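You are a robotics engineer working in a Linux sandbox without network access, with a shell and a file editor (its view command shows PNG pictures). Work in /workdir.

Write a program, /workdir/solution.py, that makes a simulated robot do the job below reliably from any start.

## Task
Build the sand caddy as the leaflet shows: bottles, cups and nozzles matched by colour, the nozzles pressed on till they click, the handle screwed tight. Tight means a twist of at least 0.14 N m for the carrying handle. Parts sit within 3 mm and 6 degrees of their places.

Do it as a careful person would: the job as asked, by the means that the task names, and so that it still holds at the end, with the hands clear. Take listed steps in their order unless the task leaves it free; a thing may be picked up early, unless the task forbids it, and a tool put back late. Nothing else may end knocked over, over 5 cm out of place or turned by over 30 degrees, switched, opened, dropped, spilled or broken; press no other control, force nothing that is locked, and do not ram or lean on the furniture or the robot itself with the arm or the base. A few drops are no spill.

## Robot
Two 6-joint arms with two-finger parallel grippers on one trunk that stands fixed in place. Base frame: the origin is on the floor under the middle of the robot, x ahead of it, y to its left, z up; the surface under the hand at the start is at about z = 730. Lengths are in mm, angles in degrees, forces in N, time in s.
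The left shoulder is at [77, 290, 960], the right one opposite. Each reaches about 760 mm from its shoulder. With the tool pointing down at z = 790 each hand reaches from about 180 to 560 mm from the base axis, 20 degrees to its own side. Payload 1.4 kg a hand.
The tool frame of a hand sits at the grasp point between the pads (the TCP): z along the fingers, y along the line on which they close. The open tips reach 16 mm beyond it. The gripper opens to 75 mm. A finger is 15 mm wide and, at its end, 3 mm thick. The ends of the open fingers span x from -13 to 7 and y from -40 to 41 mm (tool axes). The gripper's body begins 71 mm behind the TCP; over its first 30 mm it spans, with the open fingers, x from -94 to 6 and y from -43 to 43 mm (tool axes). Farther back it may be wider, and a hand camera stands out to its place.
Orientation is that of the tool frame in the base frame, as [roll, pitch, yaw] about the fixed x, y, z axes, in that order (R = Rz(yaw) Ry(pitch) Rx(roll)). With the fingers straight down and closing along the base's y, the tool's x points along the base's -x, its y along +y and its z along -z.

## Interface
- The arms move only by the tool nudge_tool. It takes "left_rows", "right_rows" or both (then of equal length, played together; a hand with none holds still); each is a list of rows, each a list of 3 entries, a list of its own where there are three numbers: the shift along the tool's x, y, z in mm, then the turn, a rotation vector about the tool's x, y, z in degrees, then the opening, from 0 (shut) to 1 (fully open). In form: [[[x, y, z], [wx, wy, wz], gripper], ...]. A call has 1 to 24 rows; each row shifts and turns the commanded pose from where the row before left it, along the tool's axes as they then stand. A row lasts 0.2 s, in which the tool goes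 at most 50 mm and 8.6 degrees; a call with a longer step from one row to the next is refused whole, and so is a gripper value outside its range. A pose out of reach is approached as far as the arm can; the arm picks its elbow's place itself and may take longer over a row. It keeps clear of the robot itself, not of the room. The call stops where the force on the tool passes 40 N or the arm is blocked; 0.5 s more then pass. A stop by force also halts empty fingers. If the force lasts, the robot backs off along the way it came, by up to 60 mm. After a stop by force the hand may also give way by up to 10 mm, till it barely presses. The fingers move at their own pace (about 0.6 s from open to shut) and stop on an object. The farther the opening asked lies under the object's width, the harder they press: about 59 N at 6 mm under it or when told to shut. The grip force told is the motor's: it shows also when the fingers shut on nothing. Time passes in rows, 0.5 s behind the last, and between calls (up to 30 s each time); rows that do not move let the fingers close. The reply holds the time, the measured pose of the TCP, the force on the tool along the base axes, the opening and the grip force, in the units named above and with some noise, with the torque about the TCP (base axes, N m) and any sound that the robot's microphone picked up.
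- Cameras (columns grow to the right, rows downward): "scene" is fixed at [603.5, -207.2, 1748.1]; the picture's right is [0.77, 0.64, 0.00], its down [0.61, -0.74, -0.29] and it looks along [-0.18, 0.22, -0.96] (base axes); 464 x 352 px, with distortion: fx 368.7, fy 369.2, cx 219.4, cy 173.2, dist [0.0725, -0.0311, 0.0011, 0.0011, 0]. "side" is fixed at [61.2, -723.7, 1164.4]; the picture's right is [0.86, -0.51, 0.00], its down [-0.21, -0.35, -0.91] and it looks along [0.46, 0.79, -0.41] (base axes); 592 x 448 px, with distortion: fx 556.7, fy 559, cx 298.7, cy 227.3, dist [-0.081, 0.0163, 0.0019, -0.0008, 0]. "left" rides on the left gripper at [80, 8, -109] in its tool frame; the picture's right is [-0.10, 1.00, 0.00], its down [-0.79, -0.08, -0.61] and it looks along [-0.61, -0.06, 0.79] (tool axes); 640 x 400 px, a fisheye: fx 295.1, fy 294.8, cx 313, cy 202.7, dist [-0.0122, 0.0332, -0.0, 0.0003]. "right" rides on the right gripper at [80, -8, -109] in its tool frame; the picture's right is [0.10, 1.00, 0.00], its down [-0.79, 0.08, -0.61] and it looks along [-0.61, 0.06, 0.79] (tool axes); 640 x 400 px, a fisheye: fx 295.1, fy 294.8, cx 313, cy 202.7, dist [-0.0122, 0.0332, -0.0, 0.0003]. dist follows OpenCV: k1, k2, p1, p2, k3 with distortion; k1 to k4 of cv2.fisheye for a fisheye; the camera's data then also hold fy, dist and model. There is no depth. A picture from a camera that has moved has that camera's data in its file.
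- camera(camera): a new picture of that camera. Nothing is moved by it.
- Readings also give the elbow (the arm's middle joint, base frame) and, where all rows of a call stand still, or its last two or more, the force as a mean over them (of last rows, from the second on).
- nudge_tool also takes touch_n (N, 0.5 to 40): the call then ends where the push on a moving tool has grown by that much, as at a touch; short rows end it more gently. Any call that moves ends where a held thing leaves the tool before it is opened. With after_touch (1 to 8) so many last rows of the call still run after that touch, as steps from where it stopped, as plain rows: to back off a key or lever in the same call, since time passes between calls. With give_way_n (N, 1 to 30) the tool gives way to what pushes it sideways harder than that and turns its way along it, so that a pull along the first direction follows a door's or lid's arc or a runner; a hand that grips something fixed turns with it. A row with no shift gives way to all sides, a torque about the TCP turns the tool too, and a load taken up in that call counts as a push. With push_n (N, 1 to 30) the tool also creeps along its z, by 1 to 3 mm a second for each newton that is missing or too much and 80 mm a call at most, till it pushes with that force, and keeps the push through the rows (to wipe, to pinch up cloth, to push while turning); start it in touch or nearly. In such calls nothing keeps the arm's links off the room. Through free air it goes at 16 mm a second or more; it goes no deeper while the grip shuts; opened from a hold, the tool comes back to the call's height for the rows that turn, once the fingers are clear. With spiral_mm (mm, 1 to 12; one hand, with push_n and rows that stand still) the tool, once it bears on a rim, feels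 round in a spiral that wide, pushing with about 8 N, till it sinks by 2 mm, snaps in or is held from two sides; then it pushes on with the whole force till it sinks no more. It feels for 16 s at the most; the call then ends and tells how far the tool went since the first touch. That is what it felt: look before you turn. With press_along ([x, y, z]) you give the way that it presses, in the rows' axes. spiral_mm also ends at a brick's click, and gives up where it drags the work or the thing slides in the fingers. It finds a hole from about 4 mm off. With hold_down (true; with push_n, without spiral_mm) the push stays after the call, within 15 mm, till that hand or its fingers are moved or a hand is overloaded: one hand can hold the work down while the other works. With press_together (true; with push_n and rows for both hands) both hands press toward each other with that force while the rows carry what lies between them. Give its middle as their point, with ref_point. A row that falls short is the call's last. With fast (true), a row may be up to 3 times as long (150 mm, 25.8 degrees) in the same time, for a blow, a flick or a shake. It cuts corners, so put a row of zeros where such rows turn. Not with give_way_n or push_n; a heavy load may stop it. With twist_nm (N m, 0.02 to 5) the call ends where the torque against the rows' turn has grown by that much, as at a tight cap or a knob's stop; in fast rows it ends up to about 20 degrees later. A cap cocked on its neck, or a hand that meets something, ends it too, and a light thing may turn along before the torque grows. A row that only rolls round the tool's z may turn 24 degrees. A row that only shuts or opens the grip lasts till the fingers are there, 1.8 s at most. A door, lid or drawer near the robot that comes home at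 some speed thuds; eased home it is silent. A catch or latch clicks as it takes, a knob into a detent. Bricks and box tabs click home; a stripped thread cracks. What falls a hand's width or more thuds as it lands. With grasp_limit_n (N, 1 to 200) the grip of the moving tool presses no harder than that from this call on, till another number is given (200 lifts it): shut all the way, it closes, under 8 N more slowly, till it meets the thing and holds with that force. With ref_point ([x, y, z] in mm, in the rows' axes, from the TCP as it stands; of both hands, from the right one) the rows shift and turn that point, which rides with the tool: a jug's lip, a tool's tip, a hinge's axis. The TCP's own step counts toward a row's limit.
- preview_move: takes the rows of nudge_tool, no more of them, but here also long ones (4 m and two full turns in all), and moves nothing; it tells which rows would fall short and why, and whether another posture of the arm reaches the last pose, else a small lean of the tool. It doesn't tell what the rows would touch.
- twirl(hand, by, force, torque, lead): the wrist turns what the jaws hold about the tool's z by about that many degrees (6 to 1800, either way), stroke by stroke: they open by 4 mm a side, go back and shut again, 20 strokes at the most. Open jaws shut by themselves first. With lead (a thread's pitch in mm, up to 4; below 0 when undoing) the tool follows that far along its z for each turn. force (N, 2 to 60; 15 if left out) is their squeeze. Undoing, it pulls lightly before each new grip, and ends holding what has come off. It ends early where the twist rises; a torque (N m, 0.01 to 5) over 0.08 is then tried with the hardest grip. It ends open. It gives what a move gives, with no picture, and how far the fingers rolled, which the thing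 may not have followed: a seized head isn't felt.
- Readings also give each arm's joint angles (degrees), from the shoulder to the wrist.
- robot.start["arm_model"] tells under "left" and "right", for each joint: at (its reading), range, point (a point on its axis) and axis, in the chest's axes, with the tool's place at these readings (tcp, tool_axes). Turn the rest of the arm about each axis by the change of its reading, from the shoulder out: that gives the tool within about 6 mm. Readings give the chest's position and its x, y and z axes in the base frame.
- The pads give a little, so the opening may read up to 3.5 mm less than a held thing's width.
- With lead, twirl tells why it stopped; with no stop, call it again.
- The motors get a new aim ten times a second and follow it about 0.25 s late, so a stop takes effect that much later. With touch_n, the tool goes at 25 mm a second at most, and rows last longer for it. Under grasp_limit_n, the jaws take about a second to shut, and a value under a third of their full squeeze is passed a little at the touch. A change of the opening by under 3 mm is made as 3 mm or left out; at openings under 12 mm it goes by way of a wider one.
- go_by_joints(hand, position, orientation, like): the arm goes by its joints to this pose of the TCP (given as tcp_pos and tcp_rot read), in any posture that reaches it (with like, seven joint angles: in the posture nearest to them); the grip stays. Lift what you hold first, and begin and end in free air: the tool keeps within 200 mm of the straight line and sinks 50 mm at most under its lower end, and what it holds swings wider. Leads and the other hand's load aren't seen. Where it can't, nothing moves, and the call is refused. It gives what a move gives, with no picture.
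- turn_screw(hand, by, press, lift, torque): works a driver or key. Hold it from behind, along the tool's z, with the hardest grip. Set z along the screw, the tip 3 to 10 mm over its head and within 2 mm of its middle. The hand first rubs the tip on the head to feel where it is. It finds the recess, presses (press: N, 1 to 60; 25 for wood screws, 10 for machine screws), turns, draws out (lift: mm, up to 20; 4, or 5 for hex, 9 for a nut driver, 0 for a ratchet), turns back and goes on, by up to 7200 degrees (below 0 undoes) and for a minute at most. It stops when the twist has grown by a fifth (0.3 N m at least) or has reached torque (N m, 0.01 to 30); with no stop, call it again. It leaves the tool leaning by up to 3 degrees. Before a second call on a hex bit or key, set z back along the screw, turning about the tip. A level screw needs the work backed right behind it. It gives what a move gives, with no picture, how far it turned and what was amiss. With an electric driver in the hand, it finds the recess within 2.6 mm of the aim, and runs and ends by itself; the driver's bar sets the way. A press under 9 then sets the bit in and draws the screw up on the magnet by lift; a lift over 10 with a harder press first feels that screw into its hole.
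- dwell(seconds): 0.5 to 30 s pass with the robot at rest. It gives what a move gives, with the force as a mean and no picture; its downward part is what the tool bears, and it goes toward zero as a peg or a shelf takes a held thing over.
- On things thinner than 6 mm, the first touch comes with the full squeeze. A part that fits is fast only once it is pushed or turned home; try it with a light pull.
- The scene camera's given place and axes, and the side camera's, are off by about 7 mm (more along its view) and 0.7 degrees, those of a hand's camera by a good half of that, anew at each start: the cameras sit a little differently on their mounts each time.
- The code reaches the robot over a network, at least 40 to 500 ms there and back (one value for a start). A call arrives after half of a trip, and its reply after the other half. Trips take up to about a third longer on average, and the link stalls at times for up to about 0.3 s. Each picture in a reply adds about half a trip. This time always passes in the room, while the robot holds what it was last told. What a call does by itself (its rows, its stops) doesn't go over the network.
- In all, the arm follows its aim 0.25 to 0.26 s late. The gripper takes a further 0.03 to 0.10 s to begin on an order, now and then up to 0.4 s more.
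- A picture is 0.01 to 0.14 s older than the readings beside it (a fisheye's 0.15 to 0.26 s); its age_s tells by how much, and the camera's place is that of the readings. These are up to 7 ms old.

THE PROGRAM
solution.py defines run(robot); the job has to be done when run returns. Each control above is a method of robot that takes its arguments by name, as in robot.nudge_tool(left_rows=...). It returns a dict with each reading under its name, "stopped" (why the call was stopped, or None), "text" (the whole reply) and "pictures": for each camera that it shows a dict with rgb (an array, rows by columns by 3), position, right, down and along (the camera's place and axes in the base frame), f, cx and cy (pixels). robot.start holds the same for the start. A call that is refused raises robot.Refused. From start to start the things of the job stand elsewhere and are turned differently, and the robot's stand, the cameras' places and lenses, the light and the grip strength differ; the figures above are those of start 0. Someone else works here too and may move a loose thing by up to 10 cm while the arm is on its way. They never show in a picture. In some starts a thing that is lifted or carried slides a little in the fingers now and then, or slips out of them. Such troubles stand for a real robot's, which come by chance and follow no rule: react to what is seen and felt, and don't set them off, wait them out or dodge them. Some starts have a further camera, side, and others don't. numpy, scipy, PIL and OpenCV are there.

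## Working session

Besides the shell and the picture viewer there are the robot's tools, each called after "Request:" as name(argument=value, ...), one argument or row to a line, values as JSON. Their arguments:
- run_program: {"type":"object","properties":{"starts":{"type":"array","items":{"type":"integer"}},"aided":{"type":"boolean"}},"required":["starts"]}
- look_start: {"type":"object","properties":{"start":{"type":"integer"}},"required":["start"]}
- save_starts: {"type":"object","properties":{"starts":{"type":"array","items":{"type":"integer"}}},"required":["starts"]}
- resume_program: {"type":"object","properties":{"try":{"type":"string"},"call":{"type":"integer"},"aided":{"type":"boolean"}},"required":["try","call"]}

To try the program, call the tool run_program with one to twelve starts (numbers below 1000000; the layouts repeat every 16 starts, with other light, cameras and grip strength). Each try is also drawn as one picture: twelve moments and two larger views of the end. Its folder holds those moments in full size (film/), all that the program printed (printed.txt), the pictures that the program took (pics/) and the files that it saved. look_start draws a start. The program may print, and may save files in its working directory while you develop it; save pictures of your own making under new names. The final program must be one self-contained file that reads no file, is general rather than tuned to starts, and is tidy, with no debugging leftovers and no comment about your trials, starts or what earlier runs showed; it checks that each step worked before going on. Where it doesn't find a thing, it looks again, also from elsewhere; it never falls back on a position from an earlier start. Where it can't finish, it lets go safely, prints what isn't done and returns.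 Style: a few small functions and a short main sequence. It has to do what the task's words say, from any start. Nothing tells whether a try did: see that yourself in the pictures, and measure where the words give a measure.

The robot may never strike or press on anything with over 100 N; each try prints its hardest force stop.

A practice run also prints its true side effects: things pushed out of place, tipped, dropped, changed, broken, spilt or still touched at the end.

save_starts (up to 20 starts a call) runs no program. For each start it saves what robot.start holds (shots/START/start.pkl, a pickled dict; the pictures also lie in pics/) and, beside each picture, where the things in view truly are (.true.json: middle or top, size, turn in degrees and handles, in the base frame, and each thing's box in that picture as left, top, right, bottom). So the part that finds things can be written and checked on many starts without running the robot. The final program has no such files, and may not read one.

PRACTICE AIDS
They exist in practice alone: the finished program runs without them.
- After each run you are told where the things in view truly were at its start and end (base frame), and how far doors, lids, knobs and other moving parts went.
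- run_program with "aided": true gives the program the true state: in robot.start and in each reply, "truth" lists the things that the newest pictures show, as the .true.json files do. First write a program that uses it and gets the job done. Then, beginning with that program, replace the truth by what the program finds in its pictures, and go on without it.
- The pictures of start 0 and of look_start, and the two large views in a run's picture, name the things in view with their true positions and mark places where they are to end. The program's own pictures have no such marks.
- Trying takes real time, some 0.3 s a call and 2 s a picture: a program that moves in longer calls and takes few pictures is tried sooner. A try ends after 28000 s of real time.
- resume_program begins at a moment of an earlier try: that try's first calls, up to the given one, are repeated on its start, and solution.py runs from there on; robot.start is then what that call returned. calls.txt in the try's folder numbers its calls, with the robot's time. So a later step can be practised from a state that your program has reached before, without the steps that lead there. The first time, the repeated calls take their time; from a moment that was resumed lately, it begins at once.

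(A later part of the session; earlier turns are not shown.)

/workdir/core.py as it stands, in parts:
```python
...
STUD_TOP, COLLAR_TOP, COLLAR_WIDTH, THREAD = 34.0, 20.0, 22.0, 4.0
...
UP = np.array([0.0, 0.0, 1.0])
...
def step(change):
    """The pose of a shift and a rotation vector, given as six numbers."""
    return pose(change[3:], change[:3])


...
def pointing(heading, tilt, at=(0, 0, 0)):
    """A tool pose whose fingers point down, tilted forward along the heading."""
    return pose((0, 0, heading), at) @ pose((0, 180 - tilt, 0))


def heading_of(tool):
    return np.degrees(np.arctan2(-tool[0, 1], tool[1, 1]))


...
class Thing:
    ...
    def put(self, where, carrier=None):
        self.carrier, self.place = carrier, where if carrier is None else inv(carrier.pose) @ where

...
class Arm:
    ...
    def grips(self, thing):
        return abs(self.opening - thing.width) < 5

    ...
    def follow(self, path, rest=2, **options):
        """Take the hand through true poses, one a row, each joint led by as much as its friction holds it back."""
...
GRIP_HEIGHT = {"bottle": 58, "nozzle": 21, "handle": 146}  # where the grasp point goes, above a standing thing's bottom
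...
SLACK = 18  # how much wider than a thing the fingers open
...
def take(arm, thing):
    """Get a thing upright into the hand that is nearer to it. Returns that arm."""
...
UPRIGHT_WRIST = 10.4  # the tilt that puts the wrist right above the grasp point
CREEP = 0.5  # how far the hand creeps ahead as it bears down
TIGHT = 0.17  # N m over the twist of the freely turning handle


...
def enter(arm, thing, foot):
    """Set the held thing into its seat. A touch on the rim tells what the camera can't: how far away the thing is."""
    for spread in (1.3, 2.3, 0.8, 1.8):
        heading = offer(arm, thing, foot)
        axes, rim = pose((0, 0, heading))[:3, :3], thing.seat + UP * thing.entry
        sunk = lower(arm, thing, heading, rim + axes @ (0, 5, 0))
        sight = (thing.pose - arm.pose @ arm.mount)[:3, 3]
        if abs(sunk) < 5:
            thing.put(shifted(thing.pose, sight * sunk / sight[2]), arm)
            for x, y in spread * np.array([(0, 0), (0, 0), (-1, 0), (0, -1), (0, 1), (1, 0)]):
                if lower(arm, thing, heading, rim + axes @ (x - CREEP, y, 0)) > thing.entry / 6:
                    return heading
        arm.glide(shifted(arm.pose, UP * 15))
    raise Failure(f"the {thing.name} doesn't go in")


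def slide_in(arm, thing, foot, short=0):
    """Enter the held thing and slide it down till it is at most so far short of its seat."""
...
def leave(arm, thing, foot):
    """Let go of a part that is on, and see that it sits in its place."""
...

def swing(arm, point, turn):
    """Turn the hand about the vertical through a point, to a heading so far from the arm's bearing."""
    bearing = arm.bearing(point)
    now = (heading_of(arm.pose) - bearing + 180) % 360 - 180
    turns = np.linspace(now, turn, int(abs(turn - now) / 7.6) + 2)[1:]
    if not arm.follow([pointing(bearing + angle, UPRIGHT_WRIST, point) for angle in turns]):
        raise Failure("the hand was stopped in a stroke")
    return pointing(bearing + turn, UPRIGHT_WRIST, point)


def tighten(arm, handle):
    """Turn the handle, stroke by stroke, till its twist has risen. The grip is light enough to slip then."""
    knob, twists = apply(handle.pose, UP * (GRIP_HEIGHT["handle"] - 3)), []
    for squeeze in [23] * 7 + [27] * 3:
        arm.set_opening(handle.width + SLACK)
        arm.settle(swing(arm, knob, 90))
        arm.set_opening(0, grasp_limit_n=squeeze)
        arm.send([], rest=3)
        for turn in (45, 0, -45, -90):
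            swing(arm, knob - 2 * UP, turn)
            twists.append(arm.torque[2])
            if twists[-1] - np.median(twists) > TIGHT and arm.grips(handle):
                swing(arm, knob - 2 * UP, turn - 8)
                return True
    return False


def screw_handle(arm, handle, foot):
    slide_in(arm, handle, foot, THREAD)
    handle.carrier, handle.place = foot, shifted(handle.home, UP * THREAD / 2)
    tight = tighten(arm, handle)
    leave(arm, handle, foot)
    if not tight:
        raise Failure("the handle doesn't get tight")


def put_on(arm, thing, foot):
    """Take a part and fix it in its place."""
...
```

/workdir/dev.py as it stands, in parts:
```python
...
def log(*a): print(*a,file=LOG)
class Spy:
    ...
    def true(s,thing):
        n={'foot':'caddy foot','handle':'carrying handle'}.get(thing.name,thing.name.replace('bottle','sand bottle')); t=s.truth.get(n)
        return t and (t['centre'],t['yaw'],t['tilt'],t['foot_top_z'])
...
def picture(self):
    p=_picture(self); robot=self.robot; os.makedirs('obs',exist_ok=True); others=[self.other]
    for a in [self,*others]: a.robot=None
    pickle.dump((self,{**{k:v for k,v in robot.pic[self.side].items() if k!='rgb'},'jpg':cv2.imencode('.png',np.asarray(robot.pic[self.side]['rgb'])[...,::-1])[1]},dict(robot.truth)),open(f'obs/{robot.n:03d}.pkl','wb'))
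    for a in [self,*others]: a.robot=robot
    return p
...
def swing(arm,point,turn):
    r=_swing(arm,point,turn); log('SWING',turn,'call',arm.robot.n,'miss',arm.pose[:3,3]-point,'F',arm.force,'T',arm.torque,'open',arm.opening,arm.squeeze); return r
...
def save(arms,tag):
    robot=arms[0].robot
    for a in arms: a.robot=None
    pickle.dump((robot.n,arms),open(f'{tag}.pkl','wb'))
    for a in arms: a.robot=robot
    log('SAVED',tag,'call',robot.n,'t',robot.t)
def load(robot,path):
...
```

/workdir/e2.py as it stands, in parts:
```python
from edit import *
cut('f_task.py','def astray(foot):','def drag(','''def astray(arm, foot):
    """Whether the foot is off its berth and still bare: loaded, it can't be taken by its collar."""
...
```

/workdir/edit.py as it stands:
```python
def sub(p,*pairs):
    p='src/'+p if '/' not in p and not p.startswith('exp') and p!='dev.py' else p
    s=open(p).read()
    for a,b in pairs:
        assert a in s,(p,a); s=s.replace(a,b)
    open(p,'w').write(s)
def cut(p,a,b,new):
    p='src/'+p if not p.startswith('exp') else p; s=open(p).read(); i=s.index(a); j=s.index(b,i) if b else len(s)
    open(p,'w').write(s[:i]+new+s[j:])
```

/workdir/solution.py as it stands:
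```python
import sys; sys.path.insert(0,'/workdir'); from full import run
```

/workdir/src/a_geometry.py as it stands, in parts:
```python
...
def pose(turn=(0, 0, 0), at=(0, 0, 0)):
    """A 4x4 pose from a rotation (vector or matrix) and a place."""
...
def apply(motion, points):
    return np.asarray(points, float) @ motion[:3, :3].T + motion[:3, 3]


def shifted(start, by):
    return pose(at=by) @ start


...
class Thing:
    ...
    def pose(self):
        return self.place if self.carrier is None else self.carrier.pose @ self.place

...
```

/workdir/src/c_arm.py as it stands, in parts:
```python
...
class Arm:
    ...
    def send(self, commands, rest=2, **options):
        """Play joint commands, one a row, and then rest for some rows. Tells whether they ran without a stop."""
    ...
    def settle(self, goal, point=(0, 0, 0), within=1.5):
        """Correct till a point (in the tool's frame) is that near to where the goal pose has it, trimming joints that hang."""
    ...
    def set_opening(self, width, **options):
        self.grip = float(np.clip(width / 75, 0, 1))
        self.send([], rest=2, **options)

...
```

```bash
cd /workdir && grep -E "^SWING" runs/051_start7028/dev.txt | tail -8 | cut -c1-200; echo; grep -E "^SWING" runs/050_start7017/dev.txt | tail -8| cut -c1-200; echo; grep -E "^SWING" runs/051_start7022/dev.txt | tail -8| cut -c1-200; echo; grep -E "^SWING" runs/051_start7030/dev.txt | tail -8| cut -c1-200; ls runs/051_start7028; tail -5 runs/051_start7028/calls.txt | cut -c1-200; cat dev.py | head -120
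```

```text
SWING 90 call 607 miss [-1.26 -0.19 -5.02] F [ 1.3  0.6 -0.9] T [-0.01 -0.01 -0.04] open 51.9 0.1
SWING 45 call 613 miss [-0.65 -0.18  5.  ] F [ 0.  -1.7 -0.1] T [-0.06  0.3   0.  ] open 33.0 20.1
SWING 0 call 614 miss [-0.79 -0.56  4.65] F [-1.  -1.3  2.7] T [-0.1   0.08  0.05] open 33.0 20.5
SWING -45 call 615 miss [-1.4  -0.85  4.47] F [-1.8 -0.4  2.6] T [ 0.04 -0.03  0.06] open 33.0 20.3
SWING -90 call 616 miss [-1.64 -0.39  4.28] F [0.7 1.7 5.6] T [ 0.06 -0.02  0.19] open 33.0 20.7
SWING 90 call 619 miss [-1.69 -1.2  -6.15] F [ 0.6  0.3 -1.1] T [-0.01 -0.03 -0.01] open 51.9 0.1
SWING 45 call 624 miss [-0.39  4.03  1.86] F [ 0.  -1.5  0.7] T [-0.08  0.17  0.21] open 33.0 20.6
SWING 0 call 625 miss [ 8.83 11.17  2.11] F [-1.1 -0.4  0.4] T [0.01 0.04 0.02] open 27.9 20.1

SWING 90 call 518 miss [-2.92 -1.87 -2.97] F [1.3 1.8 0.4] T [-0.03 -0.02 -0.02] open 52.1 0.2
SWING 45 call 525 miss [-0.28 -1.02  3.78] F [0.2 2.  3.3] T [-0.09  0.05  0.03] open 32.9 21.0
SWING 0 call 526 miss [-0.97 -0.82  3.33] F [-1.4 -0.9  2.4] T [0.   0.06 0.02] open 32.9 20.5
SWING -45 call 527 miss [-0.97 -0.46  3.07] F [-0.6 -1.4  2.9] T [0.13 0.05 0.04] open 32.9 21.2
SWING -90 call 528 miss [-0.87 -0.3   2.91] F [-1.9 -1.5  1.6] T [ 0.15 -0.05  0.21] open 32.9 21.1
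SWING 90 call 531 miss [-1.89 -2.   -5.61] F [ 0.9 -0.4 -0.3] T [0.   0.   0.01] open 52.1 0.0
SWING 45 call 537 miss [-0.48  6.67  3.16] F [0.5 1.5 1.8] T [-0.07  0.12  0.22] open 32.7 19.2
SWING 37 call 538 miss [1.11 8.49 3.16] F [-1.2  0.4  1.9] T [-0.01  0.03  0.17] open 32.1 20.3

SWING -45 call 568 miss [-0.21 -0.38  1.96] F [0.1 1.1 3.6] T [-0.01 -0.04  0.  ] open 33.0 19.0
SWING -90 call 569 miss [-0.62 -0.14  1.45] F [0.6 0.  4.4] T [0.02 0.01 0.06] open 33.0 18.9
SWING 90 call 572 miss [-3.18 -0.45 -3.57] F [-1.  -1.6 -0.7] T [ 0.01 -0.04 -0.02] open 52.1 0.1
SWING 45 call 578 miss [-0.23 -0.78  1.94] F [-0.1 -0.1  0.7] T [-0.02  0.07  0.03] open 33.2 19.6
SWING 0 call 579 miss [-0.66 -0.83  1.55] F [-0.3 -0.1  1.5] T [-0.08  0.03  0.  ] open 33.2 19.4
SWING -45 call 580 miss [-1.09 -0.34  1.45] F [-0.4 -0.4  4.5] T [0.07 0.07 0.03] open 33.2 19.6
SWING -90 call 581 miss [-0.83  0.26  1.14] F [-0.1  0.   3.7] T [0.09 0.01 0.31] open 33.2 19.2
SWING -98 call 582 miss [-0.67 -0.24  0.95] F [ 0.4 -1.   2.9] T [ 0.05 -0.02  0.13] open 33.2 19.0

SWING 45 call 579 miss [-1.63  0.52  5.3 ] F [-0.1  0.3  2.6] T [-0.06  0.18  0.03] open 33.0 21.2
SWING 0 call 580 miss [-1.19  0.18  4.73] F [-1.3 -1.4  2.7] T [0.05 0.09 0.05] open 33.0 21.3
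SWING -45 call 581 miss [-1.13 -0.18  4.46] F [-0.3 -0.1  3. ] T [0.11 0.07 0.04] open 33.0 21.0
SWING -90 call 582 miss [-1.15 -0.67  4.33] F [-0.5  0.7  5. ] T [ 0.04 -0.03  0.19] open 33.0 21.4
SWING 90 call 585 miss [-1.78 -0.04 -5.18] F [ 0.9  0.1 -0.5] T [ 0.   -0.02  0.  ] open 52.0 0.0
SWING 45 call 591 miss [-1.46  2.79  2.21] F [ 0.7  0.7 -0.3] T [-0.01  0.05  0.18] open 33.0 21.2
SWING 0 call 592 miss [0.41 2.11 1.79] F [-1.4 -1.1  0.7] T [0.02 0.05 0.34] open 33.0 21.7
SWING -8 call 593 miss [1.05 2.29 1.76] F [ 0.4 -0.5  1. ] T [0.02 0.03 0.15] open 33.1 22.0
before_blue_bottle.pkl
before_blue_nozzle.pkl
before_green_bottle.pkl
before_green_nozzle.pkl
before_handle.pkl
before_purple_bottle.pkl
before_purple_nozzle.pkl
before_red_bottle.pkl
before_red_nozzle.pkl
before_yellow_bottle.pkl
before_yellow_nozzle.pkl
calls.txt
dev.txt
film
film.png
fit
obs
pics
printed.txt
solution.py
625 1011.2 s nudge_tool
626 1013.5 s nudge_tool
627 1014.6 s go_by_joints
628 1016.1 s nudge_tool
629 1021.0 s nudge_tool
"""Development hooks: logs every call, keeps the truth, draws the fits."""
import numpy as np, pickle, cv2, os, time, core
from core import *
np.set_printoptions(precision=2,suppress=True,linewidth=220)
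LOG=open('dev.txt','a',buffering=1)
def log(*a): print(*a,file=LOG)
class Spy:
    def __init__(s,robot): s.r=robot; s.start=robot.start; s.Refused=robot.Refused; s.truth={}; s.n=0; s.note(robot.start); s.t=robot.start.get('t',0); s.pic=None
    def note(s,r):
        for t in r.get('truth') or []: s.truth[t['name']]=t
    def __getattr__(s,name):
        def call(**kw):
            r=getattr(s.r,name)(**kw); s.note(r); s.n+=1; s.t=r.get('t',s.t)
            if name=='camera': s.pic=r['pictures']; return r
            extra=[l for l in r['text'].split('\n') if not l.startswith(('t:','left_','right_','chest','left joints allow','right joints allow','stops so far','head pan'))]
            if (extra and extra!=['every row is in reach']) or r['stopped']: log('   !!',s.n,name,r['stopped'],extra)
            return r
        return call
    def true(s,thing):
        n={'foot':'caddy foot','handle':'carrying handle'}.get(thing.name,thing.name.replace('bottle','sand bottle')); t=s.truth.get(n)
        return t and (t['centre'],t['yaw'],t['tilt'],t['foot_top_z'])
_init=Sighting.__init__; count=[0]; DRAW=[True]
def init(self,arm,picture,loose,reaches=NEAR,guess=None):
    t0=time.process_time(); _init(self,arm,picture,loose,reaches,guess); self.picture=picture; self.dt=time.process_time()-t0
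    if guess is None or self.sought.kind=='foot': report(self)
def report(self,tag='fit'):
    count[0]+=1; arm,picture,loose=self.arm,self.picture,self.loose; mv=self.x[27:]
    log(f'   {tag} {count[0]} call {getattr(arm.robot,"n",0)}',' '.join(f'{t.name}:{self.match[t]:.2f}' for t in loose),'moved',mv,'pass',self.x[PASSING][:3],f'{self.dt:.1f}s')
    if DRAW[0]:
        im=cv2.resize(np.clip(picture.rgb,0,255).astype(np.uint8)[...,::-1],None,fx=2,fy=2,interpolation=cv2.INTER_CUBIC)
        scene=dict(zip(self.before,self.in_camera(self.x,self.before)))
        for t in loose:
            p,n,pa=outline(picture,scene,t)
            if not len(p): continue
            uv=picture.pixels(apply(scene[t],p)); off,w=picture.edges(uv,n,pa,2)
            for u,o,ww in zip(uv,off,w): cv2.circle(im,tuple(((u+.5)*2-.5).round().astype(int).tolist()),1,(255,255,255) if ww>0 and abs(o)<1.1 else (0,0,255),-1)
        os.makedirs('fit',exist_ok=True); cv2.imwrite(f'fit/{count[0]:03d}.jpg',im,[cv2.IMWRITE_JPEG_QUALITY,85])
Sighting.__init__=init
_best=core.best_of
def best_of(ss):
    ss=list(ss); b=_best(ss); report(b,f'best of {len(ss)} (lean {lean_of(b.places(b.x)[b.sought]):.0f})'); return b
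core.best_of=best_of
def state(arm,tag=''):
    p=arm.pose; log(f'{tag} call {arm.robot.n} t={arm.robot.t} {arm.side} at',p[:3,3],'head',round(heading_of(p),1),'tilt',round(180-lean_of(p),1),'lead',arm.command-arm.motors,'F',arm.force,'T',arm.torque,'open',arm.opening,arm.squeeze)
_glide=Arm.glide
def glide(self,*goals,**kw):
    r=_glide(self,*goals,**kw); log('   glide call',self.robot.n,'t',self.robot.t,'to',goals[-1][:3,3],'miss',self.pose[:3,3]-goals[-1][:3,3],'dq',self.links-self.solve(goals[-1]),'lead',self.command-self.links,'trim',self.trim); return r
Arm.glide=glide
_picture=Arm.picture
def picture(self):
    p=_picture(self); robot=self.robot; os.makedirs('obs',exist_ok=True); others=[self.other]
    for a in [self,*others]: a.robot=None
    pickle.dump((self,{**{k:v for k,v in robot.pic[self.side].items() if k!='rgb'},'jpg':cv2.imencode('.png',np.asarray(robot.pic[self.side]['rgb'])[...,::-1])[1]},dict(robot.truth)),open(f'obs/{robot.n:03d}.pkl','wb'))
    for a in [self,*others]: a.robot=robot
    return p
Arm.picture=picture
_lower=core.lower
def lower(arm,thing,heading,aim):
    r=_lower(arm,thing,heading,aim); ax=pose((0,0,heading))[:3,:3]
    log(f'LOWER {thing.name} call {arm.robot.n} aim',(aim-thing.seat)@ax,'at',(thing.pose[:3,3]-thing.seat)@ax,f'sunk {r:.2f} lean {lean_of(thing.pose):.1f} F',arm.force); return r
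core.lower=lower
_lead=Arm.lead_for
def lead_for(arm,force,point):
    t=[t for t in arm.things if t.carrier is arm]
    if t and t[0].base: log(f'   push {force} call {arm.robot.n} now at',t[0].pose[:3,3]-t[0].seat,'F',arm.force,'T',arm.torque,'open',arm.opening)
    return _lead(arm,force,point)
Arm.lead_for=lead_for
_put_on=core.put_on; ARMS=[]
_arm_init=Arm.__init__
def arm_init(self,*a): _arm_init(self,*a); ARMS.append(self)
Arm.__init__=arm_init
def put_on(arm,thing,foot):
    save(ARMS,'before_'+thing.name.replace(' ','_')); r=_put_on(arm,thing,foot); log('PLACED',thing.name,'call',arm.robot.n,'t',arm.robot.t,arm.robot.true(thing),'base',arm.robot.true(thing.base)); return r
core.put_on=put_on
_swing=core.swing
def swing(arm,point,turn):
    r=_swing(arm,point,turn); log('SWING',turn,'call',arm.robot.n,'miss',arm.pose[:3,3]-point,'F',arm.force,'T',arm.torque,'open',arm.opening,arm.squeeze); return r
core.swing=swing
_print=print
def cprint(*a): _print(*a); log('PRINT',*a)
core.print=cprint
def save(arms,tag):
    robot=arms[0].robot
    for a in arms: a.robot=None
    pickle.dump((robot.n,arms),open(f'{tag}.pkl','wb'))
    for a in arms: a.robot=robot
    log('SAVED',tag,'call',robot.n,'t',robot.t)
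def load(robot,path):
    robot.n,arms=pickle.load(open('/workdir/runs/'+path+'.pkl','rb'))
    for a in arms: a.robot=robot; a.clicked=False; a.views_taken=getattr(a,'views_taken',0)
    ARMS[:]=arms
    f,B,N,H=make_parts(); arms[0].other,arms[1].other=arms[1],arms[0]
    for t,new in zip(arms[0].things,[f,*B,*N,H]):
        for k,v in vars(new).items():
            if k not in ('carrier','place','base','berth') and (k!='upset' or k not in vars(t)): setattr(t,k,v)
    return arms

def wrap(name):
    f=getattr(core,name)
    def g(arm,thing,*a):
        log(name.upper(),thing.name,'call',arm.robot.n,arm.side,'est',None if thing.place is None else (thing.middle,round(lean_of(thing.pose))),'true',arm.robot.true(thing))
        r=f(arm,thing,*a); log('  ',name,'->',r,'call',arm.robot.n,'est',None if thing.place is None else (thing.middle,round(lean_of(thing.pose))),'true',arm.robot.true(thing),'tool',round(heading_of(arm.pose)),round(180-lean_of(arm.pose))); return r
    setattr(core,name,g)
for name in ('pick_up','set_down','grip'): wrap(name)
```

```bash
cd /workdir && grep -E "SAVED before_handle" runs/051_start7028/dev.txt; cat > exp_strip.py <<'EOF'
from dev import *
def run(robot):
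    robot=Spy(robot); left,right=load(robot,'051_start7028/before_handle')
    foot,handle=left.things[0],left.things[11]
    arm=core.take(right,handle)
    core.slide_in(arm,handle,foot,THREAD)
    handle.carrier, handle.place = foot, shifted(handle.home, UP * THREAD / 2)
    knob=apply(handle.pose, UP * (GRIP_HEIGHT["handle"] - 3))
    for k in range(5):
        arm.set_opening(handle.width + SLACK); arm.settle(core.swing(arm, knob, 90)); arm.set_opening(0, grasp_limit_n=23); arm.send([], rest=3)
        core.swing(arm, knob - 2 * UP, -90)
    save([left,right],'nearly'); home=False
    for squeeze in (23,23,23,27,31,35,43,59):
        log('SQUEEZE',squeeze,robot.true(foot))
        arm.set_opening(handle.width + SLACK); arm.settle(core.swing(arm, knob, 90)); arm.set_opening(0, grasp_limit_n=squeeze); arm.send([], rest=3)
        n=0
        for turn in range(80,-91,-10):
            try: core.swing(arm, knob - 2 * UP, turn)
            except Failure as e: log('FAIL',e); break
            n+=arm.torque[2]>0.13
            if n>=6 or norm((arm.pose[:3,3]-knob)[:2])>6: break
        arm.picture()
    core.leave(arm,handle,foot)
EOF
echo "import sys; sys.path.insert(0,'/workdir'); from exp_strip import run" > solution.py
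```

```text
SAVED before_handle call 463 t 716.1
```

Request:
resume_program(
  try="051_start7028",
  call=463,
  aided=true,
)

```text
start 7028: the program ran to its end; ended at 1324 s after 378 calls; force stops 0; side effects: none; picture: runs/052_start7028/film.png
truly, at the start (base frame, mm): caddy foot middle [492.0, 107.0, 747.0], turned -105.0 degrees; red sand bottle middle [542.0, 311.0, 772.0], turned -142.0 degrees; yellow sand bottle middle [550.0, 498.0, 772.0], turned -67.0 degrees; green sand bottle middle [548.0, 404.0, 772.0], turned -92.0 degrees; blue sand bottle middle [449.0, 445.0, 772.0], turned 112.0 degrees; purple sand bottle middle [460.0, 362.0, 772.0], turned -67.0 degrees; red nozzle middle [554.0, -173.0, 749.0], turned -91.0 degrees; yellow nozzle middle [467.0, -259.0, 749.0], turned -91.0 degrees; green nozzle middle [471.0, -89.0, 749.0], turned -91.0 degrees; blue nozzle middle [470.0, -173.0, 749.0], turned -91.0 degrees; purple nozzle middle [554.0, -88.0, 749.0], turned -91.0 degrees; carrying handle middle [552.0, -268.0, 812.0], turned -91.0 degrees; bottle tray middle [506.0, 406.0, 737.0], turned -92.0 degrees; nozzle tray middle [514.0, -178.0, 738.0], turned -91.0 degrees
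truly, at the end (base frame, mm): caddy foot middle [322.0, 59.0, 747.0], turned -102.0 degrees; red sand bottle middle [266.0, 70.0, 782.0], turned 128.0 degrees; yellow sand bottle middle [294.0, 11.0, 782.0], turned -160.0 degrees; green sand bottle middle [359.0, 17.0, 782.0], turned -167.0 degrees; blue sand bottle middle [373.0, 83.0, 782.0], turned 57.0 degrees; purple sand bottle middle [315.0, 114.0, 782.0], turned -113.0 degrees; red nozzle middle [266.0, 70.0, 827.0], turned -83.0 degrees; yellow nozzle middle [294.0, 11.0, 827.0], turned -43.0 degrees; green nozzle middle [359.0, 17.0, 828.0], turned -72.0 degrees; blue nozzle middle [373.0, 83.0, 827.0], turned -57.0 degrees; purple nozzle middle [315.0, 114.0, 827.0], turned -55.0 degrees; carrying handle middle [322.0, 59.0, 829.0], turned -41.0 degrees; bottle tray middle [506.0, 406.0, 737.0], turned -92.0 degrees; nozzle tray middle [514.0, -178.0, 738.0], turned -91.0 degrees; caddy leaflet middle [737.0, 138.0, 863.0], turned -93.0 degrees
```

```bash
cd /workdir && grep -E "^SWING|SQUEEZE|FAIL|!!|SAVED" runs/052_start7028/dev.txt | sed -E 's/ F \[[^]]*\]//' | awk '/SAVED nearly/{p=1} p' | cut -c1-120 | tail -90
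```

```text
SAVED nearly call 703 t 1101.9
SQUEEZE 23 ([322.0, 59.0, 747.0], -101.0, 0, [730.0, 764.0])
SWING 90 call 706 miss [-3.79 -1.18 -5.53] T [ 0.   -0.01 -0.03] open 51.9 0.0
SWING 80 call 713 miss [ 0.23 -0.33  3.34] T [-0.03 -0.01  0.04] open 33.0 19.4
SWING 70 call 714 miss [-0.26 -0.74  3.14] T [-0.05  0.18  0.07] open 33.0 19.0
SWING 60 call 715 miss [-0.71 -0.53  3.1 ] T [-0.03  0.27  0.02] open 33.0 19.1
SWING 50 call 716 miss [-0.13 -0.74  2.94] T [-0.05  0.08  0.02] open 33.0 19.3
SWING 40 call 717 miss [-0.09 -1.09  2.76] T [-0.02  0.02  0.09] open 33.0 19.2
SWING 30 call 718 miss [-0.3  -1.28  2.81] T [0.01 0.06 0.04] open 33.0 19.7
SWING 20 call 719 miss [-0.64 -1.24  2.71] T [0.01 0.08 0.06] open 33.0 18.7
SWING 10 call 720 miss [-0.71 -1.35  2.65] T [-0.07 -0.01  0.05] open 33.0 19.0
SWING 0 call 721 miss [-1.24 -1.09  2.97] T [-0.03  0.    0.08] open 33.0 19.2
SWING -10 call 722 miss [-1.3  -1.38  2.71] T [ 0.01 -0.01  0.05] open 33.0 18.8
SWING -20 call 723 miss [-1.21 -1.3   2.61] T [0.04 0.02 0.01] open 33.0 19.5
SWING -30 call 724 miss [-1.26 -1.35  2.53] T [-0.03 -0.09  0.03] open 33.0 19.7
SWING -40 call 725 miss [-1.68 -1.17  2.37] T [-0.01 -0.05  0.01] open 33.0 19.7
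SWING -50 call 726 miss [-2.08 -0.93  2.3 ] T [0.13 0.06 0.09] open 33.0 19.3
SWING -60 call 727 miss [-2.02 -0.87  2.25] T [ 0.03 -0.02  0.07] open 33.0 19.3
SWING -70 call 728 miss [-1.8  -0.36  2.3 ] T [ 0.28 -0.07  0.08] open 33.0 19.5
SWING -80 call 729 miss [-1.78 -0.28  2.47] T [0.08 0.02 0.2 ] open 33.0 19.6
SWING -90 call 730 miss [-1.85  0.1   2.5 ] T [0.1  0.   0.24] open 33.0 19.2
SQUEEZE 23 ([322.0, 59.0, 747.0], -101.0, 0, [730.0, 764.0])
SWING 90 call 735 miss [-0.85 -1.67 -5.26] T [-0.01 -0.05 -0.04] open 51.9 0.0
SWING 80 call 740 miss [-0.47  0.72  0.63] T [-0.01  0.02  0.26] open 33.0 20.8
SWING 70 call 741 miss [-0.55  0.96  0.82] T [0.01 0.05 0.3 ] open 33.0 20.5
SWING 60 call 742 miss [-0.7   1.78  0.93] T [-0.05  0.09  0.21] open 33.0 20.9
SWING 50 call 743 miss [-0.93  3.22  0.57] T [0.03 0.11 0.38] open 33.0 20.6
SWING 40 call 744 miss [0.04 1.83 0.76] T [ 0.01 -0.02  0.27] open 33.0 20.3
SWING 30 call 745 miss [0.35 1.99 0.76] T [-0.06  0.03  0.33] open 33.0 20.3
SQUEEZE 23 ([322.0, 59.0, 747.0], -101.0, 0, [730.0, 764.0])
SWING 90 call 749 miss [ 0.8  -2.24 -4.37] T [-0.01  0.02 -0.02] open 51.9 0.1
SWING 80 call 755 miss [-0.71  0.85  3.65] T [-0.01  0.06  0.27] open 33.0 20.0
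SWING 70 call 756 miss [-0.84  0.95  3.05] T [-0.03  0.02  0.33] open 33.0 20.2
SWING 60 call 757 miss [-1.02  1.79  2.66] T [-0.04  0.07  0.3 ] open 33.0 19.9
SWING 50 call 758 miss [-0.15  0.55  2.4 ] T [0.   0.   0.36] open 33.0 19.9
SWING 40 call 759 miss [-0.11  0.62  2.02] T [-0.06  0.11  0.22] open 33.0 20.1
SWING 30 call 760 miss [-0.11  0.81  1.69] T [-0.03 -0.01  0.36] open 33.0 19.7
SQUEEZE 27 ([322.0, 59.0, 747.0], -101.0, 0, [730.0, 764.0])
SWING 90 call 764 miss [ 2.04 -2.23 -5.25] T [-0.03 -0.04 -0.03] open 51.9 0.0
SWING 80 call 771 miss [-0.68  1.35  3.86] T [-0.01  0.02  0.31] open 33.0 24.0
SWING 70 call 772 miss [-0.39  0.81  3.98] T [-0.02  0.04  0.4 ] open 33.0 23.5
SWING 60 call 773 miss [-0.62  1.13  3.46] T [-0.05  0.08  0.28] open 33.0 23.8
SWING 50 call 774 miss [-0.25  0.34  3.21] T [-0.04  0.08  0.41] open 33.0 24.1
SWING 40 call 775 miss [-0.21  0.93  2.9 ] T [-0.06  0.07  0.25] open 33.0 23.9
SWING 30 call 776 miss [0.13 1.79 2.66] T [-0.02  0.05  0.44] open 33.0 24.0
SQUEEZE 31 ([322.0, 59.0, 747.0], -101.0, 0, [730.0, 764.0])
SWING 90 call 780 miss [ 0.65 -4.26 -9.1 ] T [-0.01  0.05 -0.01] open 51.9 0.0
SWING 80 call 786 miss [-0.67  0.83  3.64] T [-0.04  0.06  0.51] open 33.0 30.7
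SWING 70 call 787 miss [-0.36  0.56  3.55] T [-0.08  0.09  0.39] open 32.7 29.9
SWING 60 call 788 miss [-0.7   1.71  3.29] T [-0.12  0.11  0.4 ] open 33.0 30.4
SWING 50 call 789 miss [-0.93  3.7   3.3 ] T [-0.11  0.14  0.5 ] open 33.0 29.6
SWING 40 call 790 miss [-0.4   6.26  3.28] T [-0.04  0.12  0.29] open 32.7 29.6
SQUEEZE 35 ([322.0, 59.0, 747.0], -101.0, 0, [730.0, 764.0])
SWING 90 call 794 miss [ 2.87 -1.59 -3.59] T [ 0.    0.   -0.02] open 51.9 0.0
SWING 80 call 801 miss [-0.43  0.53  3.15] T [-0.03  0.06  0.38] open 33.0 31.4
SWING 70 call 802 miss [-1.02  1.87  2.64] T [-0.15  0.07  0.44] open 32.7 30.6
SWING 60 call 803 miss [-0.5   1.32  2.74] T [-0.05  0.05  0.36] open 33.0 31.1
SWING 50 call 804 miss [-0.56  2.67  2.76] T [-0.08  0.17  0.49] open 32.7 30.9
SWING 40 call 805 miss [-0.1   3.24  2.29] T [0.   0.03 0.32] open 32.7 30.6
SWING 30 call 806 miss [0.58 5.27 2.64] T [-0.04  0.14  0.49] open 32.7 30.4
SQUEEZE 43 ([322.0, 59.0, 747.0], -101.0, 0, [730.0, 764.0])
SWING 90 call 810 miss [ 1.19 -0.66 -5.05] T [ 0.04 -0.02 -0.05] open 51.6 0.2
SWING 80 call 816 miss [-0.18  0.42  1.23] T [-0.04  0.02  0.5 ] open 32.7 40.8
SWING 70 call 817 miss [-0.74  1.32  1.04] T [-0.06  0.05  0.49] open 32.7 40.4
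SWING 60 call 818 miss [-1.08  2.55  1.07] T [-0.05  0.1   0.51] open 32.7 40.6
SWING 50 call 819 miss [-0.29  1.35  1.11] T [-0.03  0.11  0.56] open 32.7 40.5
SWING 40 call 820 miss [0.09 0.6  1.01] T [ 0.01 -0.03  0.34] open 32.7 40.0
SWING 30 call 821 miss [0.26 2.87 0.92] T [-0.05  0.12  0.66] open 32.7 40.2
SQUEEZE 59 ([322.0, 59.0, 747.0], -102.0, 0, [730.0, 764.0])
SWING 90 call 825 miss [-0.31  0.07 -4.01] T [ 0.02 -0.07 -0.03] open 51.9 0.1
SWING 80 call 830 miss [ 0.25 -0.14  1.37] T [0.04 0.05 0.61] open 32.7 52.3
SWING 70 call 831 miss [-0.32  0.91  1.28] T [-0.13  0.19  0.67] open 32.7 52.0
SWING 60 call 832 miss [-0.1   1.66  1.28] T [-0.1   0.18  0.66] open 32.7 52.1
SWING 50 call 833 miss [-0.56  1.86  0.92] T [-0.12  0.22  0.76] open 32.7 51.7
SWING 40 call 834 miss [-0.36  1.53  0.87] T [-0.06  0.12  0.58] open 32.7 52.1
SWING 30 call 835 miss [-0.08  1.27  0.83] T [-0.02  0.13  0.74] open 32.7 52.1
```

```bash
cd /workdir && python3 - <<'EOF'
import glob,re,numpy as np
rows=[]
for d in sorted(glob.glob('runs/04[0-9]_*')+glob.glob('runs/05[01]_*')):
    try: L=[l for l in open(d+'/dev.txt') if l.startswith('LOWER')]
    except: continue
    for l in L:
        m=re.match(r'LOWER (.*?) call (\d+) aim \[(.*?)\] at \[(.*?)\] sunk (\S+) lean (\S+) F \[(.*?)\]',l)
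        aim=np.array(m[3].split(),float)
        if abs(aim[1]-5)<0.01: rows.append((m[1].split()[-1],float(m[5]),float(m[7].split()[2]),d[5:],m[2]))
for k in ('bottle','nozzle','handle'):
    R=[r for r in rows if r[0]==k]; s=np.array([r[1] for r in R]); f=np.array([r[2] for r in R])
    print(k,len(R),'sunk',np.percentile(s,[0,1,10,50,90,99,100]).round(1),'F',np.percentile(f,[0,1,5,10,50,90,100]).round(1))
    print([(r[1],r[2],r[3],r[4]) for r in R if r[1]>2.5 or r[2]<2])
EOF
```

```text
bottle 173 sunk [-4.6 -3.2 -2.1 -1.6 -1.   4.   4.8] F [-0.6  0.   4.2  4.4  6.1  8.7 10.7]
[(4.79, -0.6, '050_start7015', '178'), (3.72, -0.2, '051_start7021', '266'), (4.73, 3.6, '051_start7024', '166'), (2.11, 0.1, '051_start7026', '208')]
nozzle 167 sunk [-0.5 -0.4  0.1  0.8  1.3  1.7  1.8] F [1.6 2.2 3.5 4.4 6.3 8.3 9.4]
[(1.16, 1.6, '050_start113', '466')]
handle 39 sunk [1.  1.1 1.3 1.7 2.1 2.3 2.3] F [2.1 2.2 2.5 3.2 5.  6.9 8.1]
[]
```

```bash
cd /workdir && for x in "050_start7015 178" "051_start7021 266" "051_start7024 166" "051_start7026 208"; do set -- $x; echo == $1; grep -E "^LOWER|^PRINT|^PLACED|^GRIP|^  .*grip ->" runs/$1/dev.txt | grep -B2 -A7 "call $2 aim" | cut -c1-175; done; sed -n 1,200p src/d_scene.py
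```

```text
== 050_start7015
GRIP blue bottle call 158 left est (array([273.81, 244.14, 770.53]), 0) true ([278.0, 258.0, 768.0], 77.0, 0, [730.0, 807.0])
   grip -> True call 163 est (array([276.04, 245.68, 770.54]), 0) true ([281.0, 259.0, 769.0], 77.0, 0, [730.0, 807.0]) tool -55 12
LOWER blue bottle call 178 aim [ 0.   5.  17.4] at [-1.06  3.42 12.7 ] sunk 4.79 lean 0.6 F [-1.1  0.3 -0.6]
LOWER blue bottle call 185 aim [-0.5  0.  17.4] at [-4.82  1.64  6.29] sunk 11.25 lean 1.0 F [-1.4  2.2 -0.9]
PRINT Trying again: the blue bottle doesn't slide down
GRIP blue bottle call 197 left est (array([293.39, 190.88, 768.58]), 0) true ([297.0, 205.0, 768.0], 107.0, 0, [730.0, 807.0])
   grip -> True call 201 est (array([293.63, 191.11, 768.58]), 0) true ([297.0, 206.0, 769.0], 107.0, 0, [730.0, 807.0]) tool -45 12
LOWER blue bottle call 216 aim [ 0.   5.  17.4] at [-2.68  6.38 18.14] sunk -1.38 lean 0.3 F [-0.2  0.5  4.3]
LOWER blue bottle call 223 aim [-0.5 -0.  17.4] at [-1.11 -0.31 14.59] sunk 2.84 lean 0.2 F [ 0.  -1.4 -0.2]
LOWER blue bottle call 229 aim [-0.5 -0.  17.4] at [-1.31 -0.24  9.3 ] sunk 8.15 lean 0.3 F [ 0.9  0.6 -0.3]
== 051_start7021
GRIP red bottle call 247 left est (array([504.99, 107.87, 770.73]), 0) true ([501.0, 116.0, 772.0], -140.0, 0, [734.0, 811.0])
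   grip -> True call 251 est (array([505.22, 108.43, 770.74]), 0) true ([501.0, 117.0, 773.0], -140.0, 1, [734.0, 812.0]) tool -23 12
LOWER red bottle call 266 aim [-0.   5.  17.4] at [-2.25  1.18 13.71] sunk 3.72 lean 0.4 F [-0.4 -1.6 -0.2]
LOWER red bottle call 271 aim [-0.5 -0.  17.4] at [-3.2  -1.49  9.7 ] sunk 7.75 lean 0.8 F [ 0.8 -0.6 -0.3]
PRINT Trying again: the red bottle doesn't slide down
GRIP red bottle call 283 left est (array([291.02, 187.66, 768.63]), 0) true ([287.0, 196.0, 768.0], 172.0, 0, [730.0, 807.0])
   grip -> True call 286 est (array([290.67, 187.31, 768.63]), 0) true ([286.0, 196.0, 769.0], 172.0, 0, [730.0, 807.0]) tool -46 12
LOWER red bottle call 299 aim [-0.   5.  17.4] at [ 1.05  6.77 17.69] sunk -1.22 lean 0.3 F [-0.5  0.6  6.2]
LOWER red bottle call 306 aim [-0.5  0.  17.4] at [-0.99 -1.54 11.31] sunk 6.07 lean 0.4 F [ 0.  -1.1  0.1]
PLACED red bottle call 311 t 514.3 ([363.0, -65.0, 782.0], 127.0, 0, [744.0, 821.0]) base ([316.0, -33.0, 747.0], 56.0, 0, [730.0, 764.0])
== 051_start7024
GRIP blue bottle call 148 left est (array([298.88, 343.38, 770.9 ]), 0) true ([295.0, 350.0, 768.0], 129.0, 0, [730.0, 807.0])
   grip -> True call 152 est (array([298.83, 343.62, 770.9 ]), 0) true ([295.0, 351.0, 769.0], 129.0, 0, [730.0, 807.0]) tool 10 3
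LOWER blue bottle call 166 aim [-0.   5.  17.4] at [-1.92  5.68 12.13] sunk 4.73 lean 0.5 F [ 1.2 -1.4  3.6]
LOWER blue bottle call 170 aim [-0.5 -0.  17.4] at [-0.87 -2.03 13.63] sunk 3.89 lean 0.3 F [-0.2 -0.2 -0.8]
PLACED blue bottle call 175 t 236.6 ([268.0, 50.0, 782.0], 48.0, 0, [744.0, 821.0]) base ([318.0, 23.0, 747.0], 26.0, 0, [730.0, 764.0])
GRIP green bottle call 179 left est (array([562.11, 310.14, 771.46]), 0) true ([555.0, 321.0, 772.0], -90.0, 0, [734.0, 811.0])
   grip -> True call 181 est (array([562.12, 309.63, 771.46]), 0) true ([555.0, 321.0, 772.0], -90.0, 0, [734.0, 811.0]) tool 1 12
LOWER green bottle call 194 aim [-0.   5.  17.4] at [ 1.94  4.05 17.69] sunk -1.56 lean 0.4 F [ 0.6 -1.8  8.5]
LOWER green bottle call 199 aim [-0.5 -0.  17.4] at [-0.76 -0.42 13.4 ] sunk 4.07 lean 0.2 F [ 0.3 -0.6 -0.5]
PLACED green bottle call 204 t 277.5 ([327.0, 78.0, 782.0], -112.0, 0, [744.0, 821.0]) base ([318.0, 23.0, 747.0], 26.0, 0, [730.0, 764.0])
== 051_start7026
GRIP green bottle call 190 left est (array([496.11, 416.83, 771.76]), 0) true ([499.0, 416.0, 772.0], -89.0, 0, [734.0, 811.0])
   grip -> True call 192 est (array([496.05, 417.05, 771.76]), 0) true ([499.0, 416.0, 772.0], -89.0, 0, [734.0, 811.0]) tool 15 12
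LOWER green bottle call 208 aim [-0.   5.  17.4] at [-1.83  2.73 15.28] sunk 2.11 lean 0.7 F [-0.5 -0.6  0.1]
LOWER green bottle call 215 aim [-0.5  0.  17.4] at [-2.71 -0.94 13.08] sunk 4.26 lean 0.2 F [ 0.3 -1.1  0.4]
PLACED green bottle call 220 t 344.3 ([353.0, 14.0, 782.0], -168.0, 0, [744.0, 821.0]) base ([316.0, 57.0, 747.0], -103.0, 0, [730.0, 764.0])
GRIP yellow bottle call 225 left est (array([490.95, 511.17, 772.08]), 0) true ([495.0, 510.0, 772.0], -64.0, 0, [734.0, 811.0])
   grip -> True call 228 est (array([490.88, 511.33, 772.08]), 0) true ([495.0, 511.0, 773.0], -64.0, 1, [734.0, 812.0]) tool 26 12
LOWER yellow bottle call 244 aim [-0.   5.  17.4] at [ 4.08  6.76 18.25] sunk -1.65 lean 0.9 F [0.2 0.7 5.3]
LOWER yellow bottle call 249 aim [-0.5  0.  17.4] at [-1.15 -0.14 11.08] sunk 6.36 lean 0.2 F [ 0.4  0.  -0.3]
PLACED yellow bottle call 254 t 399.9 ([288.0, 9.0, 782.0], -162.0, 0, [744.0, 821.0]) base ([316.0, 57.0, 747.0], -103.0, 0, [730.0, 764.0])
# ---------------------------------------------------------------- seeing where things are

# how far a thing may be from where it is thought to be: shifts and turns (a carried thing's in its own axes)
STILL = (0, 0, 0, 0, 0, 0)
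RESTING, LYING = (2, 2, 0.5, 0, 0, 0), (2, 2, 1, 1, 1, 4)
ROUGH, LYING_ROUGH = (12, 12, 2, 0, 0, 0), (12, 12, 2, 3, 3, 20)
FOOT_RESTING, FOOT_ROUGH = (1.5, 1.5, 0, 0, 0, 1), (12, 12, 0, 0, 0, 8)
SEATED, HELD, SLID = (0.8, 0.8, 0, 0, 0, 0), (2, 0.5, 1, 1, 2, 0), (5, 1, 5, 2, 8, 0)
# what counts as seen: the least number of border points, and the share of them that has to lie on edges
SEEN = {"foot": (100, 0.55), "bottle": (55, 0.42), "nozzle": (25, 0.6), "handle": (70, 0.55)}
NEAR, FAR = (6, 4, 2.5, 2), (16, 11, 7, 4, 2.5, 2)  # how many pixels an edge is sought from its border, round by round
NEAR_EDGE = 170  # where the table begins


class Sighting:
    """One picture fitted with the arm's errors and the places of some things ({thing: spread}) as unknowns.

    The first of these things is the one sought; with a guess, the fit takes it from that place.
    """

    def __init__(self, arm, picture, loose, reaches=NEAR, guess=None):
        self.arm, self.sought = arm, next(iter(loose))
        self.loose = {thing: np.flatnonzero(spread) for thing, spread in loose.items()}
        self.before = {thing: thing.place for thing in arm.things if thing.place is not None}
        if guess is not None:
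            self.before[self.sought] = guess
        spreads = np.concatenate([np.array(spread, float)[self.loose[thing]] for thing, spread in loose.items()])
        mean = np.r_[arm.errors, 0 * spreads]
        covariance = np.diag(np.r_[0 * arm.errors, spreads ** 2])
        covariance[:len(arm.errors), :len(arm.errors)] = arm.doubt
        mean[PASSING] = covariance[PASSING] = covariance[:, PASSING] = 0
        covariance[PASSING, PASSING] = np.diag(ERROR_SPREAD[PASSING] ** 2)

        def borders(x):
            scene = dict(zip(self.before, self.in_camera(x, self.before)))
            return [outline(picture, scene, thing) for thing in loose]

        self.x, self.covariance, counts = fit(picture, borders, lambda x: self.in_camera(x, loose), mean, covariance, reaches)
        self.match = {thing: matched / max(shown, SEEN[thing.kind][0]) for thing, (shown, matched) in zip(loose, counts)}
        if guess is not None and self.sought.kind == "bottle" and self.sought.carrier is None:
            self.match[self.sought] *= sand_colour(picture, *self.in_camera(self.x, [self.sought])) == self.sought.colour
        self.score, self.support = self.match[self.sought], counts[0][1]

    def places(self, x):
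        places, first = dict(self.before), len(self.arm.errors)
        for thing, free in self.loose.items():
            move = np.zeros(6)
            move[free] = x[first:first + len(free)]
            middle = places[thing] @ pose(at=UP * thing.height / 2)
            axes = middle if thing.carrier else pose(at=middle[:3, 3])
            places[thing], first = axes @ step(move) @ inv(axes) @ places[thing], first + len(free)
        return places

    def in_camera(self, x, things):
        hand, places = self.arm.true(self.arm.links, x[:len(self.arm.errors)]), self.places(x)

        def where(thing):
            if not isinstance(thing, Thing):
                return hand if thing is self.arm else pose() if thing is None else thing.pose
            return where(thing.carrier) @ places[thing]

        back = inv(hand @ self.arm.mount)
        return [back @ where(thing) for thing in things]

    def sees(self, thing):
        return self.match[thing] > SEEN[thing.kind][1]

    def accept(self):
        """Take over the fit if it shows the thing sought. Tells whether it does."""
        if self.sees(self.sought):
            count, places = len(self.arm.errors), self.places(self.x)
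            for thing in self.loose:
                thing.place = places[thing]
            self.arm.errors, self.arm.doubt = self.x[:count], self.covariance[:count, :count]
        return self.sees(self.sought)


def best_of(sightings):
    return max(sightings, key=lambda sighting: sighting.score)


def look(arm, loose, reaches=NEAR):
    return Sighting(arm, arm.picture(), loose, reaches).accept()


def on_plane(arm, picture, pixel, height):
    """Where a pixel's ray meets a level plane; None if that is not on the table's reachable part."""
    camera = arm.pose @ arm.mount
    ray = camera[:3, :3] @ picture.ray(pixel)
    if ray[2] > -0.1:
        return None
    point = camera[:3, 3] + ray * (height - camera[2, 3]) / ray[2]
    return point if NEAR_EDGE < point[0] < 680 else None


def guess_foot(arm, picture, height):
    """The foot's pose from the ring of coloured patches at a height above the table, or None."""
    spots = {colour: [point[:2] for point in (on_plane(arm, picture, middle, TABLE + height) for middle, _ in picture.blobs(colour)[:8])
                      if point is not None] for colour in COLOURS}
    cups = {colour: complex(*cup_place(colour)[:2, 3]) for colour in COLOURS}
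    spots = [(cups[colour], complex(*spot)) for colour in COLOURS for spot in spots[colour]]
    best = []
    for cup_a, spot_a in spots:
        for cup_b, spot_b in spots:
            if cup_a != cup_b and abs(abs(spot_b - spot_a) / abs(cup_b - cup_a) - 1) < 0.2:
                turn = (spot_b - spot_a) / (cup_b - cup_a)
                agree = [(cup, spot) for cup, spot in spots if abs(spot_a + (cup - cup_a) * turn - spot) < 17]
                best = max(best, agree, key=lambda pairs: len({cup for cup, _ in pairs}))
    if len({cup for cup, _ in best}) < 4:
        return None
    cups, spots = np.array(best).T
    turn = np.angle(np.vdot(cups - cups.mean(), spots - spots.mean()))
    middle = spots.mean() - cups.mean() * np.exp(1j * turn)
    return pose((0, 0, np.degrees(turn)), (middle.real, middle.imag, TABLE))


def far_limit(lean):
    """How far ahead the hands can take a thing that stands, or one that lies."""
    return 570 if lean else 610


def colour_patches(arm, picture, thing):
    """Poses in which a thing may stand or, if it is upset, lie: judged by the patches of its colour."""
    poses = []
    for middle, _ in picture.blobs(thing.paint)[:8]:
        for lean, heading in thing.stances(range(0, 360, 30)):
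            point = on_plane(arm, picture, middle, TABLE + (thing.radius if lean else 0.4 * thing.height))
            if point is not None and point[0] < far_limit(lean) and norm(point - arm.pose[:3, 3]) < 400:
                rest = thing.resting(point, lean, heading)
                poses.append(shifted(rest, rest[:3, 2] * [1, 1, 0] * thing.height / 6))  # its colour is near its bottom
    return poses


def shaft_edges(arm, picture, handle):
    """Poses in which the handle may stand or, if it is upset, lie: judged by the contrast along both its sides."""
    back, heights, found = inv(arm.pose @ arm.mount), np.linspace(20, 145, 10)[:, None], []
    radii = np.interp(heights, handle.profile[:, 1], handle.profile[:, 0])
    grid = block((NEAR_EDGE, -300, 0), (far_limit(0), 300, 0), 4)[::2] + arm.pose[:3, 3] * [0, 1, 0]
    for lean, heading in handle.stances(range(0, 360, 7)):
        rest, points = handle.resting(np.zeros(2), lean, heading), grid[grid[:, 0] < far_limit(lean)]
        middles = apply(back, points[:, None] + apply(rest, heights * UP)).astype(np.float32)
        across = np.cross(middles, (back @ rest)[:3, 2].astype(np.float32))
        across /= norm(across, axis=2, keepdims=True)
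        score = 1
        for side in (-1, 1):
            inner, outer = (picture.pixels(middles + np.float32(side * (radii + by)) * across) for by in (-3, 3))
            shown = picture.sample(inner, picture.clear) & picture.sample(outer, picture.clear)
            inner, outer = picture.sample(inner), picture.sample(outer)
            score = score * (np.minimum(norm(inner - outer, axis=2), 30) * likeness(inner, "wood") * shown).mean(1)
        for _ in range(3):
            found.append((score.max(), shifted(rest, points[score.argmax()])))
            score = score * (norm(points - points[score.argmax()], axis=1) > 25)
    return [guess for _, guess in found[:3] + sorted(found[3:], key=lambda pair: -pair[0])[:10]]


def lies(place):
    return lean_of(place) > 45


def spot(arm, picture, thing, thorough=False):
    """Place a loose thing by a picture: where it was, or else anywhere. Tells whether it shows.

    A lying thing can have a standing one's outline, so a thorough look weighs all poses, the known one favoured.
    """
    sightings = []
    if thing.place is not None:
        sightings.append(Sighting(arm, picture, {thing: LYING if lies(thing.place) else RESTING}, FAR))
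        if sightings[0].sees(thing):
            sightings[0].score += 0.1
            if not thorough or sightings[0].score > 1:
                return sightings[0].accept()
    others = [other for other in arm.things if other is not thing and other.place is not None]
    guesses = [guess for guess in (shaft_edges if thing.kind == "handle" else colour_patches)(arm, picture, thing)
               if all(norm((other.middle - apply(guess, UP * thing.height / 2))[:2]) > other.radius for other in others)]
    if thing.upset and thing.base in others:
        guesses.append(thing.base.pose @ thing.home)
    sightings += [Sighting(arm, picture, {thing: LYING_ROUGH if lies(guess) else ROUGH}, FAR, guess) for guess in guesses]
    return bool(sightings) and best_of(sightings).accept()


def survey(arm, wanted):
    """Place the wanted things, and the other loose parts in view, by a new picture. Returns the ones that show."""
    picture, back = arm.picture(), inv(arm.pose @ arm.mount)
    loose = [thing for thing in arm.things if thing.base and thing.carrier is None]
    in_view = [thing for thing in loose if thing.place is not None and thing not in wanted
               and picture.shows(picture.pixels(apply(back, [thing.middle])))[0] and norm(apply(back, thing.middle)) < 400]
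    return [thing for thing in [*wanted, *in_view] if spot(arm, picture, thing, thing.upset and thing in wanted)]
```

```bash
cd /workdir && cp -r src src_v6 && python3 - <<'EOF'
from edit import *
sub('f_task.py',
('''TIGHT = 0.17  # N m over the twist of the freely turning handle
''','''HOME, TIGHT = 0.12, 0.2  # N m over the twist of the freely turning handle
'''),
('''        sight = (thing.pose - arm.pose @ arm.mount)[:3, 3]
        if abs(sunk) < 5:
            thing.put(shifted(thing.pose, sight * sunk / sight[2]), arm)
''','''        if abs(sunk) < 5:
            if arm.force[2] > 1:
                sight = (thing.pose - arm.pose @ arm.mount)[:3, 3]
                thing.put(shifted(thing.pose, sight * sunk / sight[2]), arm)
'''))
cut('f_task.py','def swing(','def screw_handle(','''def swing(arm, point, turn):
    """Turn the hand about the vertical through a point, to a heading so far from the arm's bearing. Tells whether it got there."""
    bearing = arm.bearing(point)
    now = (heading_of(arm.pose) - bearing + 180) % 360 - 180
    turns = np.linspace(now, turn, int(abs(turn - now) / 7.6) + 2)[1:]
    return arm.follow([pointing(bearing + angle, UPRIGHT_WRIST, point) for angle in turns])


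def stroke(arm, handle, squeeze, turns):
    """Take the handle's knob afresh and turn it step by step. Yields the twist after each step, as long as the grip holds."""
    knob = apply(handle.pose, UP * (GRIP_HEIGHT["handle"] - 3))
    arm.set_opening(handle.width + SLACK)
    swing(arm, knob, 90)
    arm.settle(pointing(arm.bearing(knob) + 90, UPRIGHT_WRIST, knob))
    arm.set_opening(0, grasp_limit_n=squeeze)
    arm.send([], rest=3)
    for turn in turns:
        if not (swing(arm, knob - 2 * UP, turn) and arm.grips(handle)):
            return
        yield arm.torque[2]


def tighten(arm, handle):
    """Run the handle down with a light grip, which slips once it is home, and then pull it tight with a firm one."""
    twists = []
    for _ in range(12):
        for twist in stroke(arm, handle, 23, range(60, -91, -30)):
            twists.append(twist)
            free = np.median(twists)
            if twist > free + HOME:
                if sum(pull > free + TIGHT for pull in stroke(arm, handle, 31, (80, 70, 60))) > 1:
                    return True
                break
    return False


''')
EOF
python3 build.py && awk 'length>140' core.py; echo "import sys; sys.path.insert(0,'/workdir'); from full import run" > solution.py; sed -n 1,140p src/b_vision.py | head -5
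```

```text
# ---------------------------------------------------------------- pictures

# paint: its direction in the plane of log(red / green) and log(blue / green), the tolerance, the least strength
PAINTS = {"red": (0, 22, 0.3), "yellow": (-82, 11, 0.5), "green": (-140, 29, 0.25), "blue": (120, 24, 0.22),
          "purple": (62, 24, 0.25), "wood": (-57, 18, 0.25), "red sand": (-3, 22, 0.2), "yellow sand": (-79, 12, 0.3),
```

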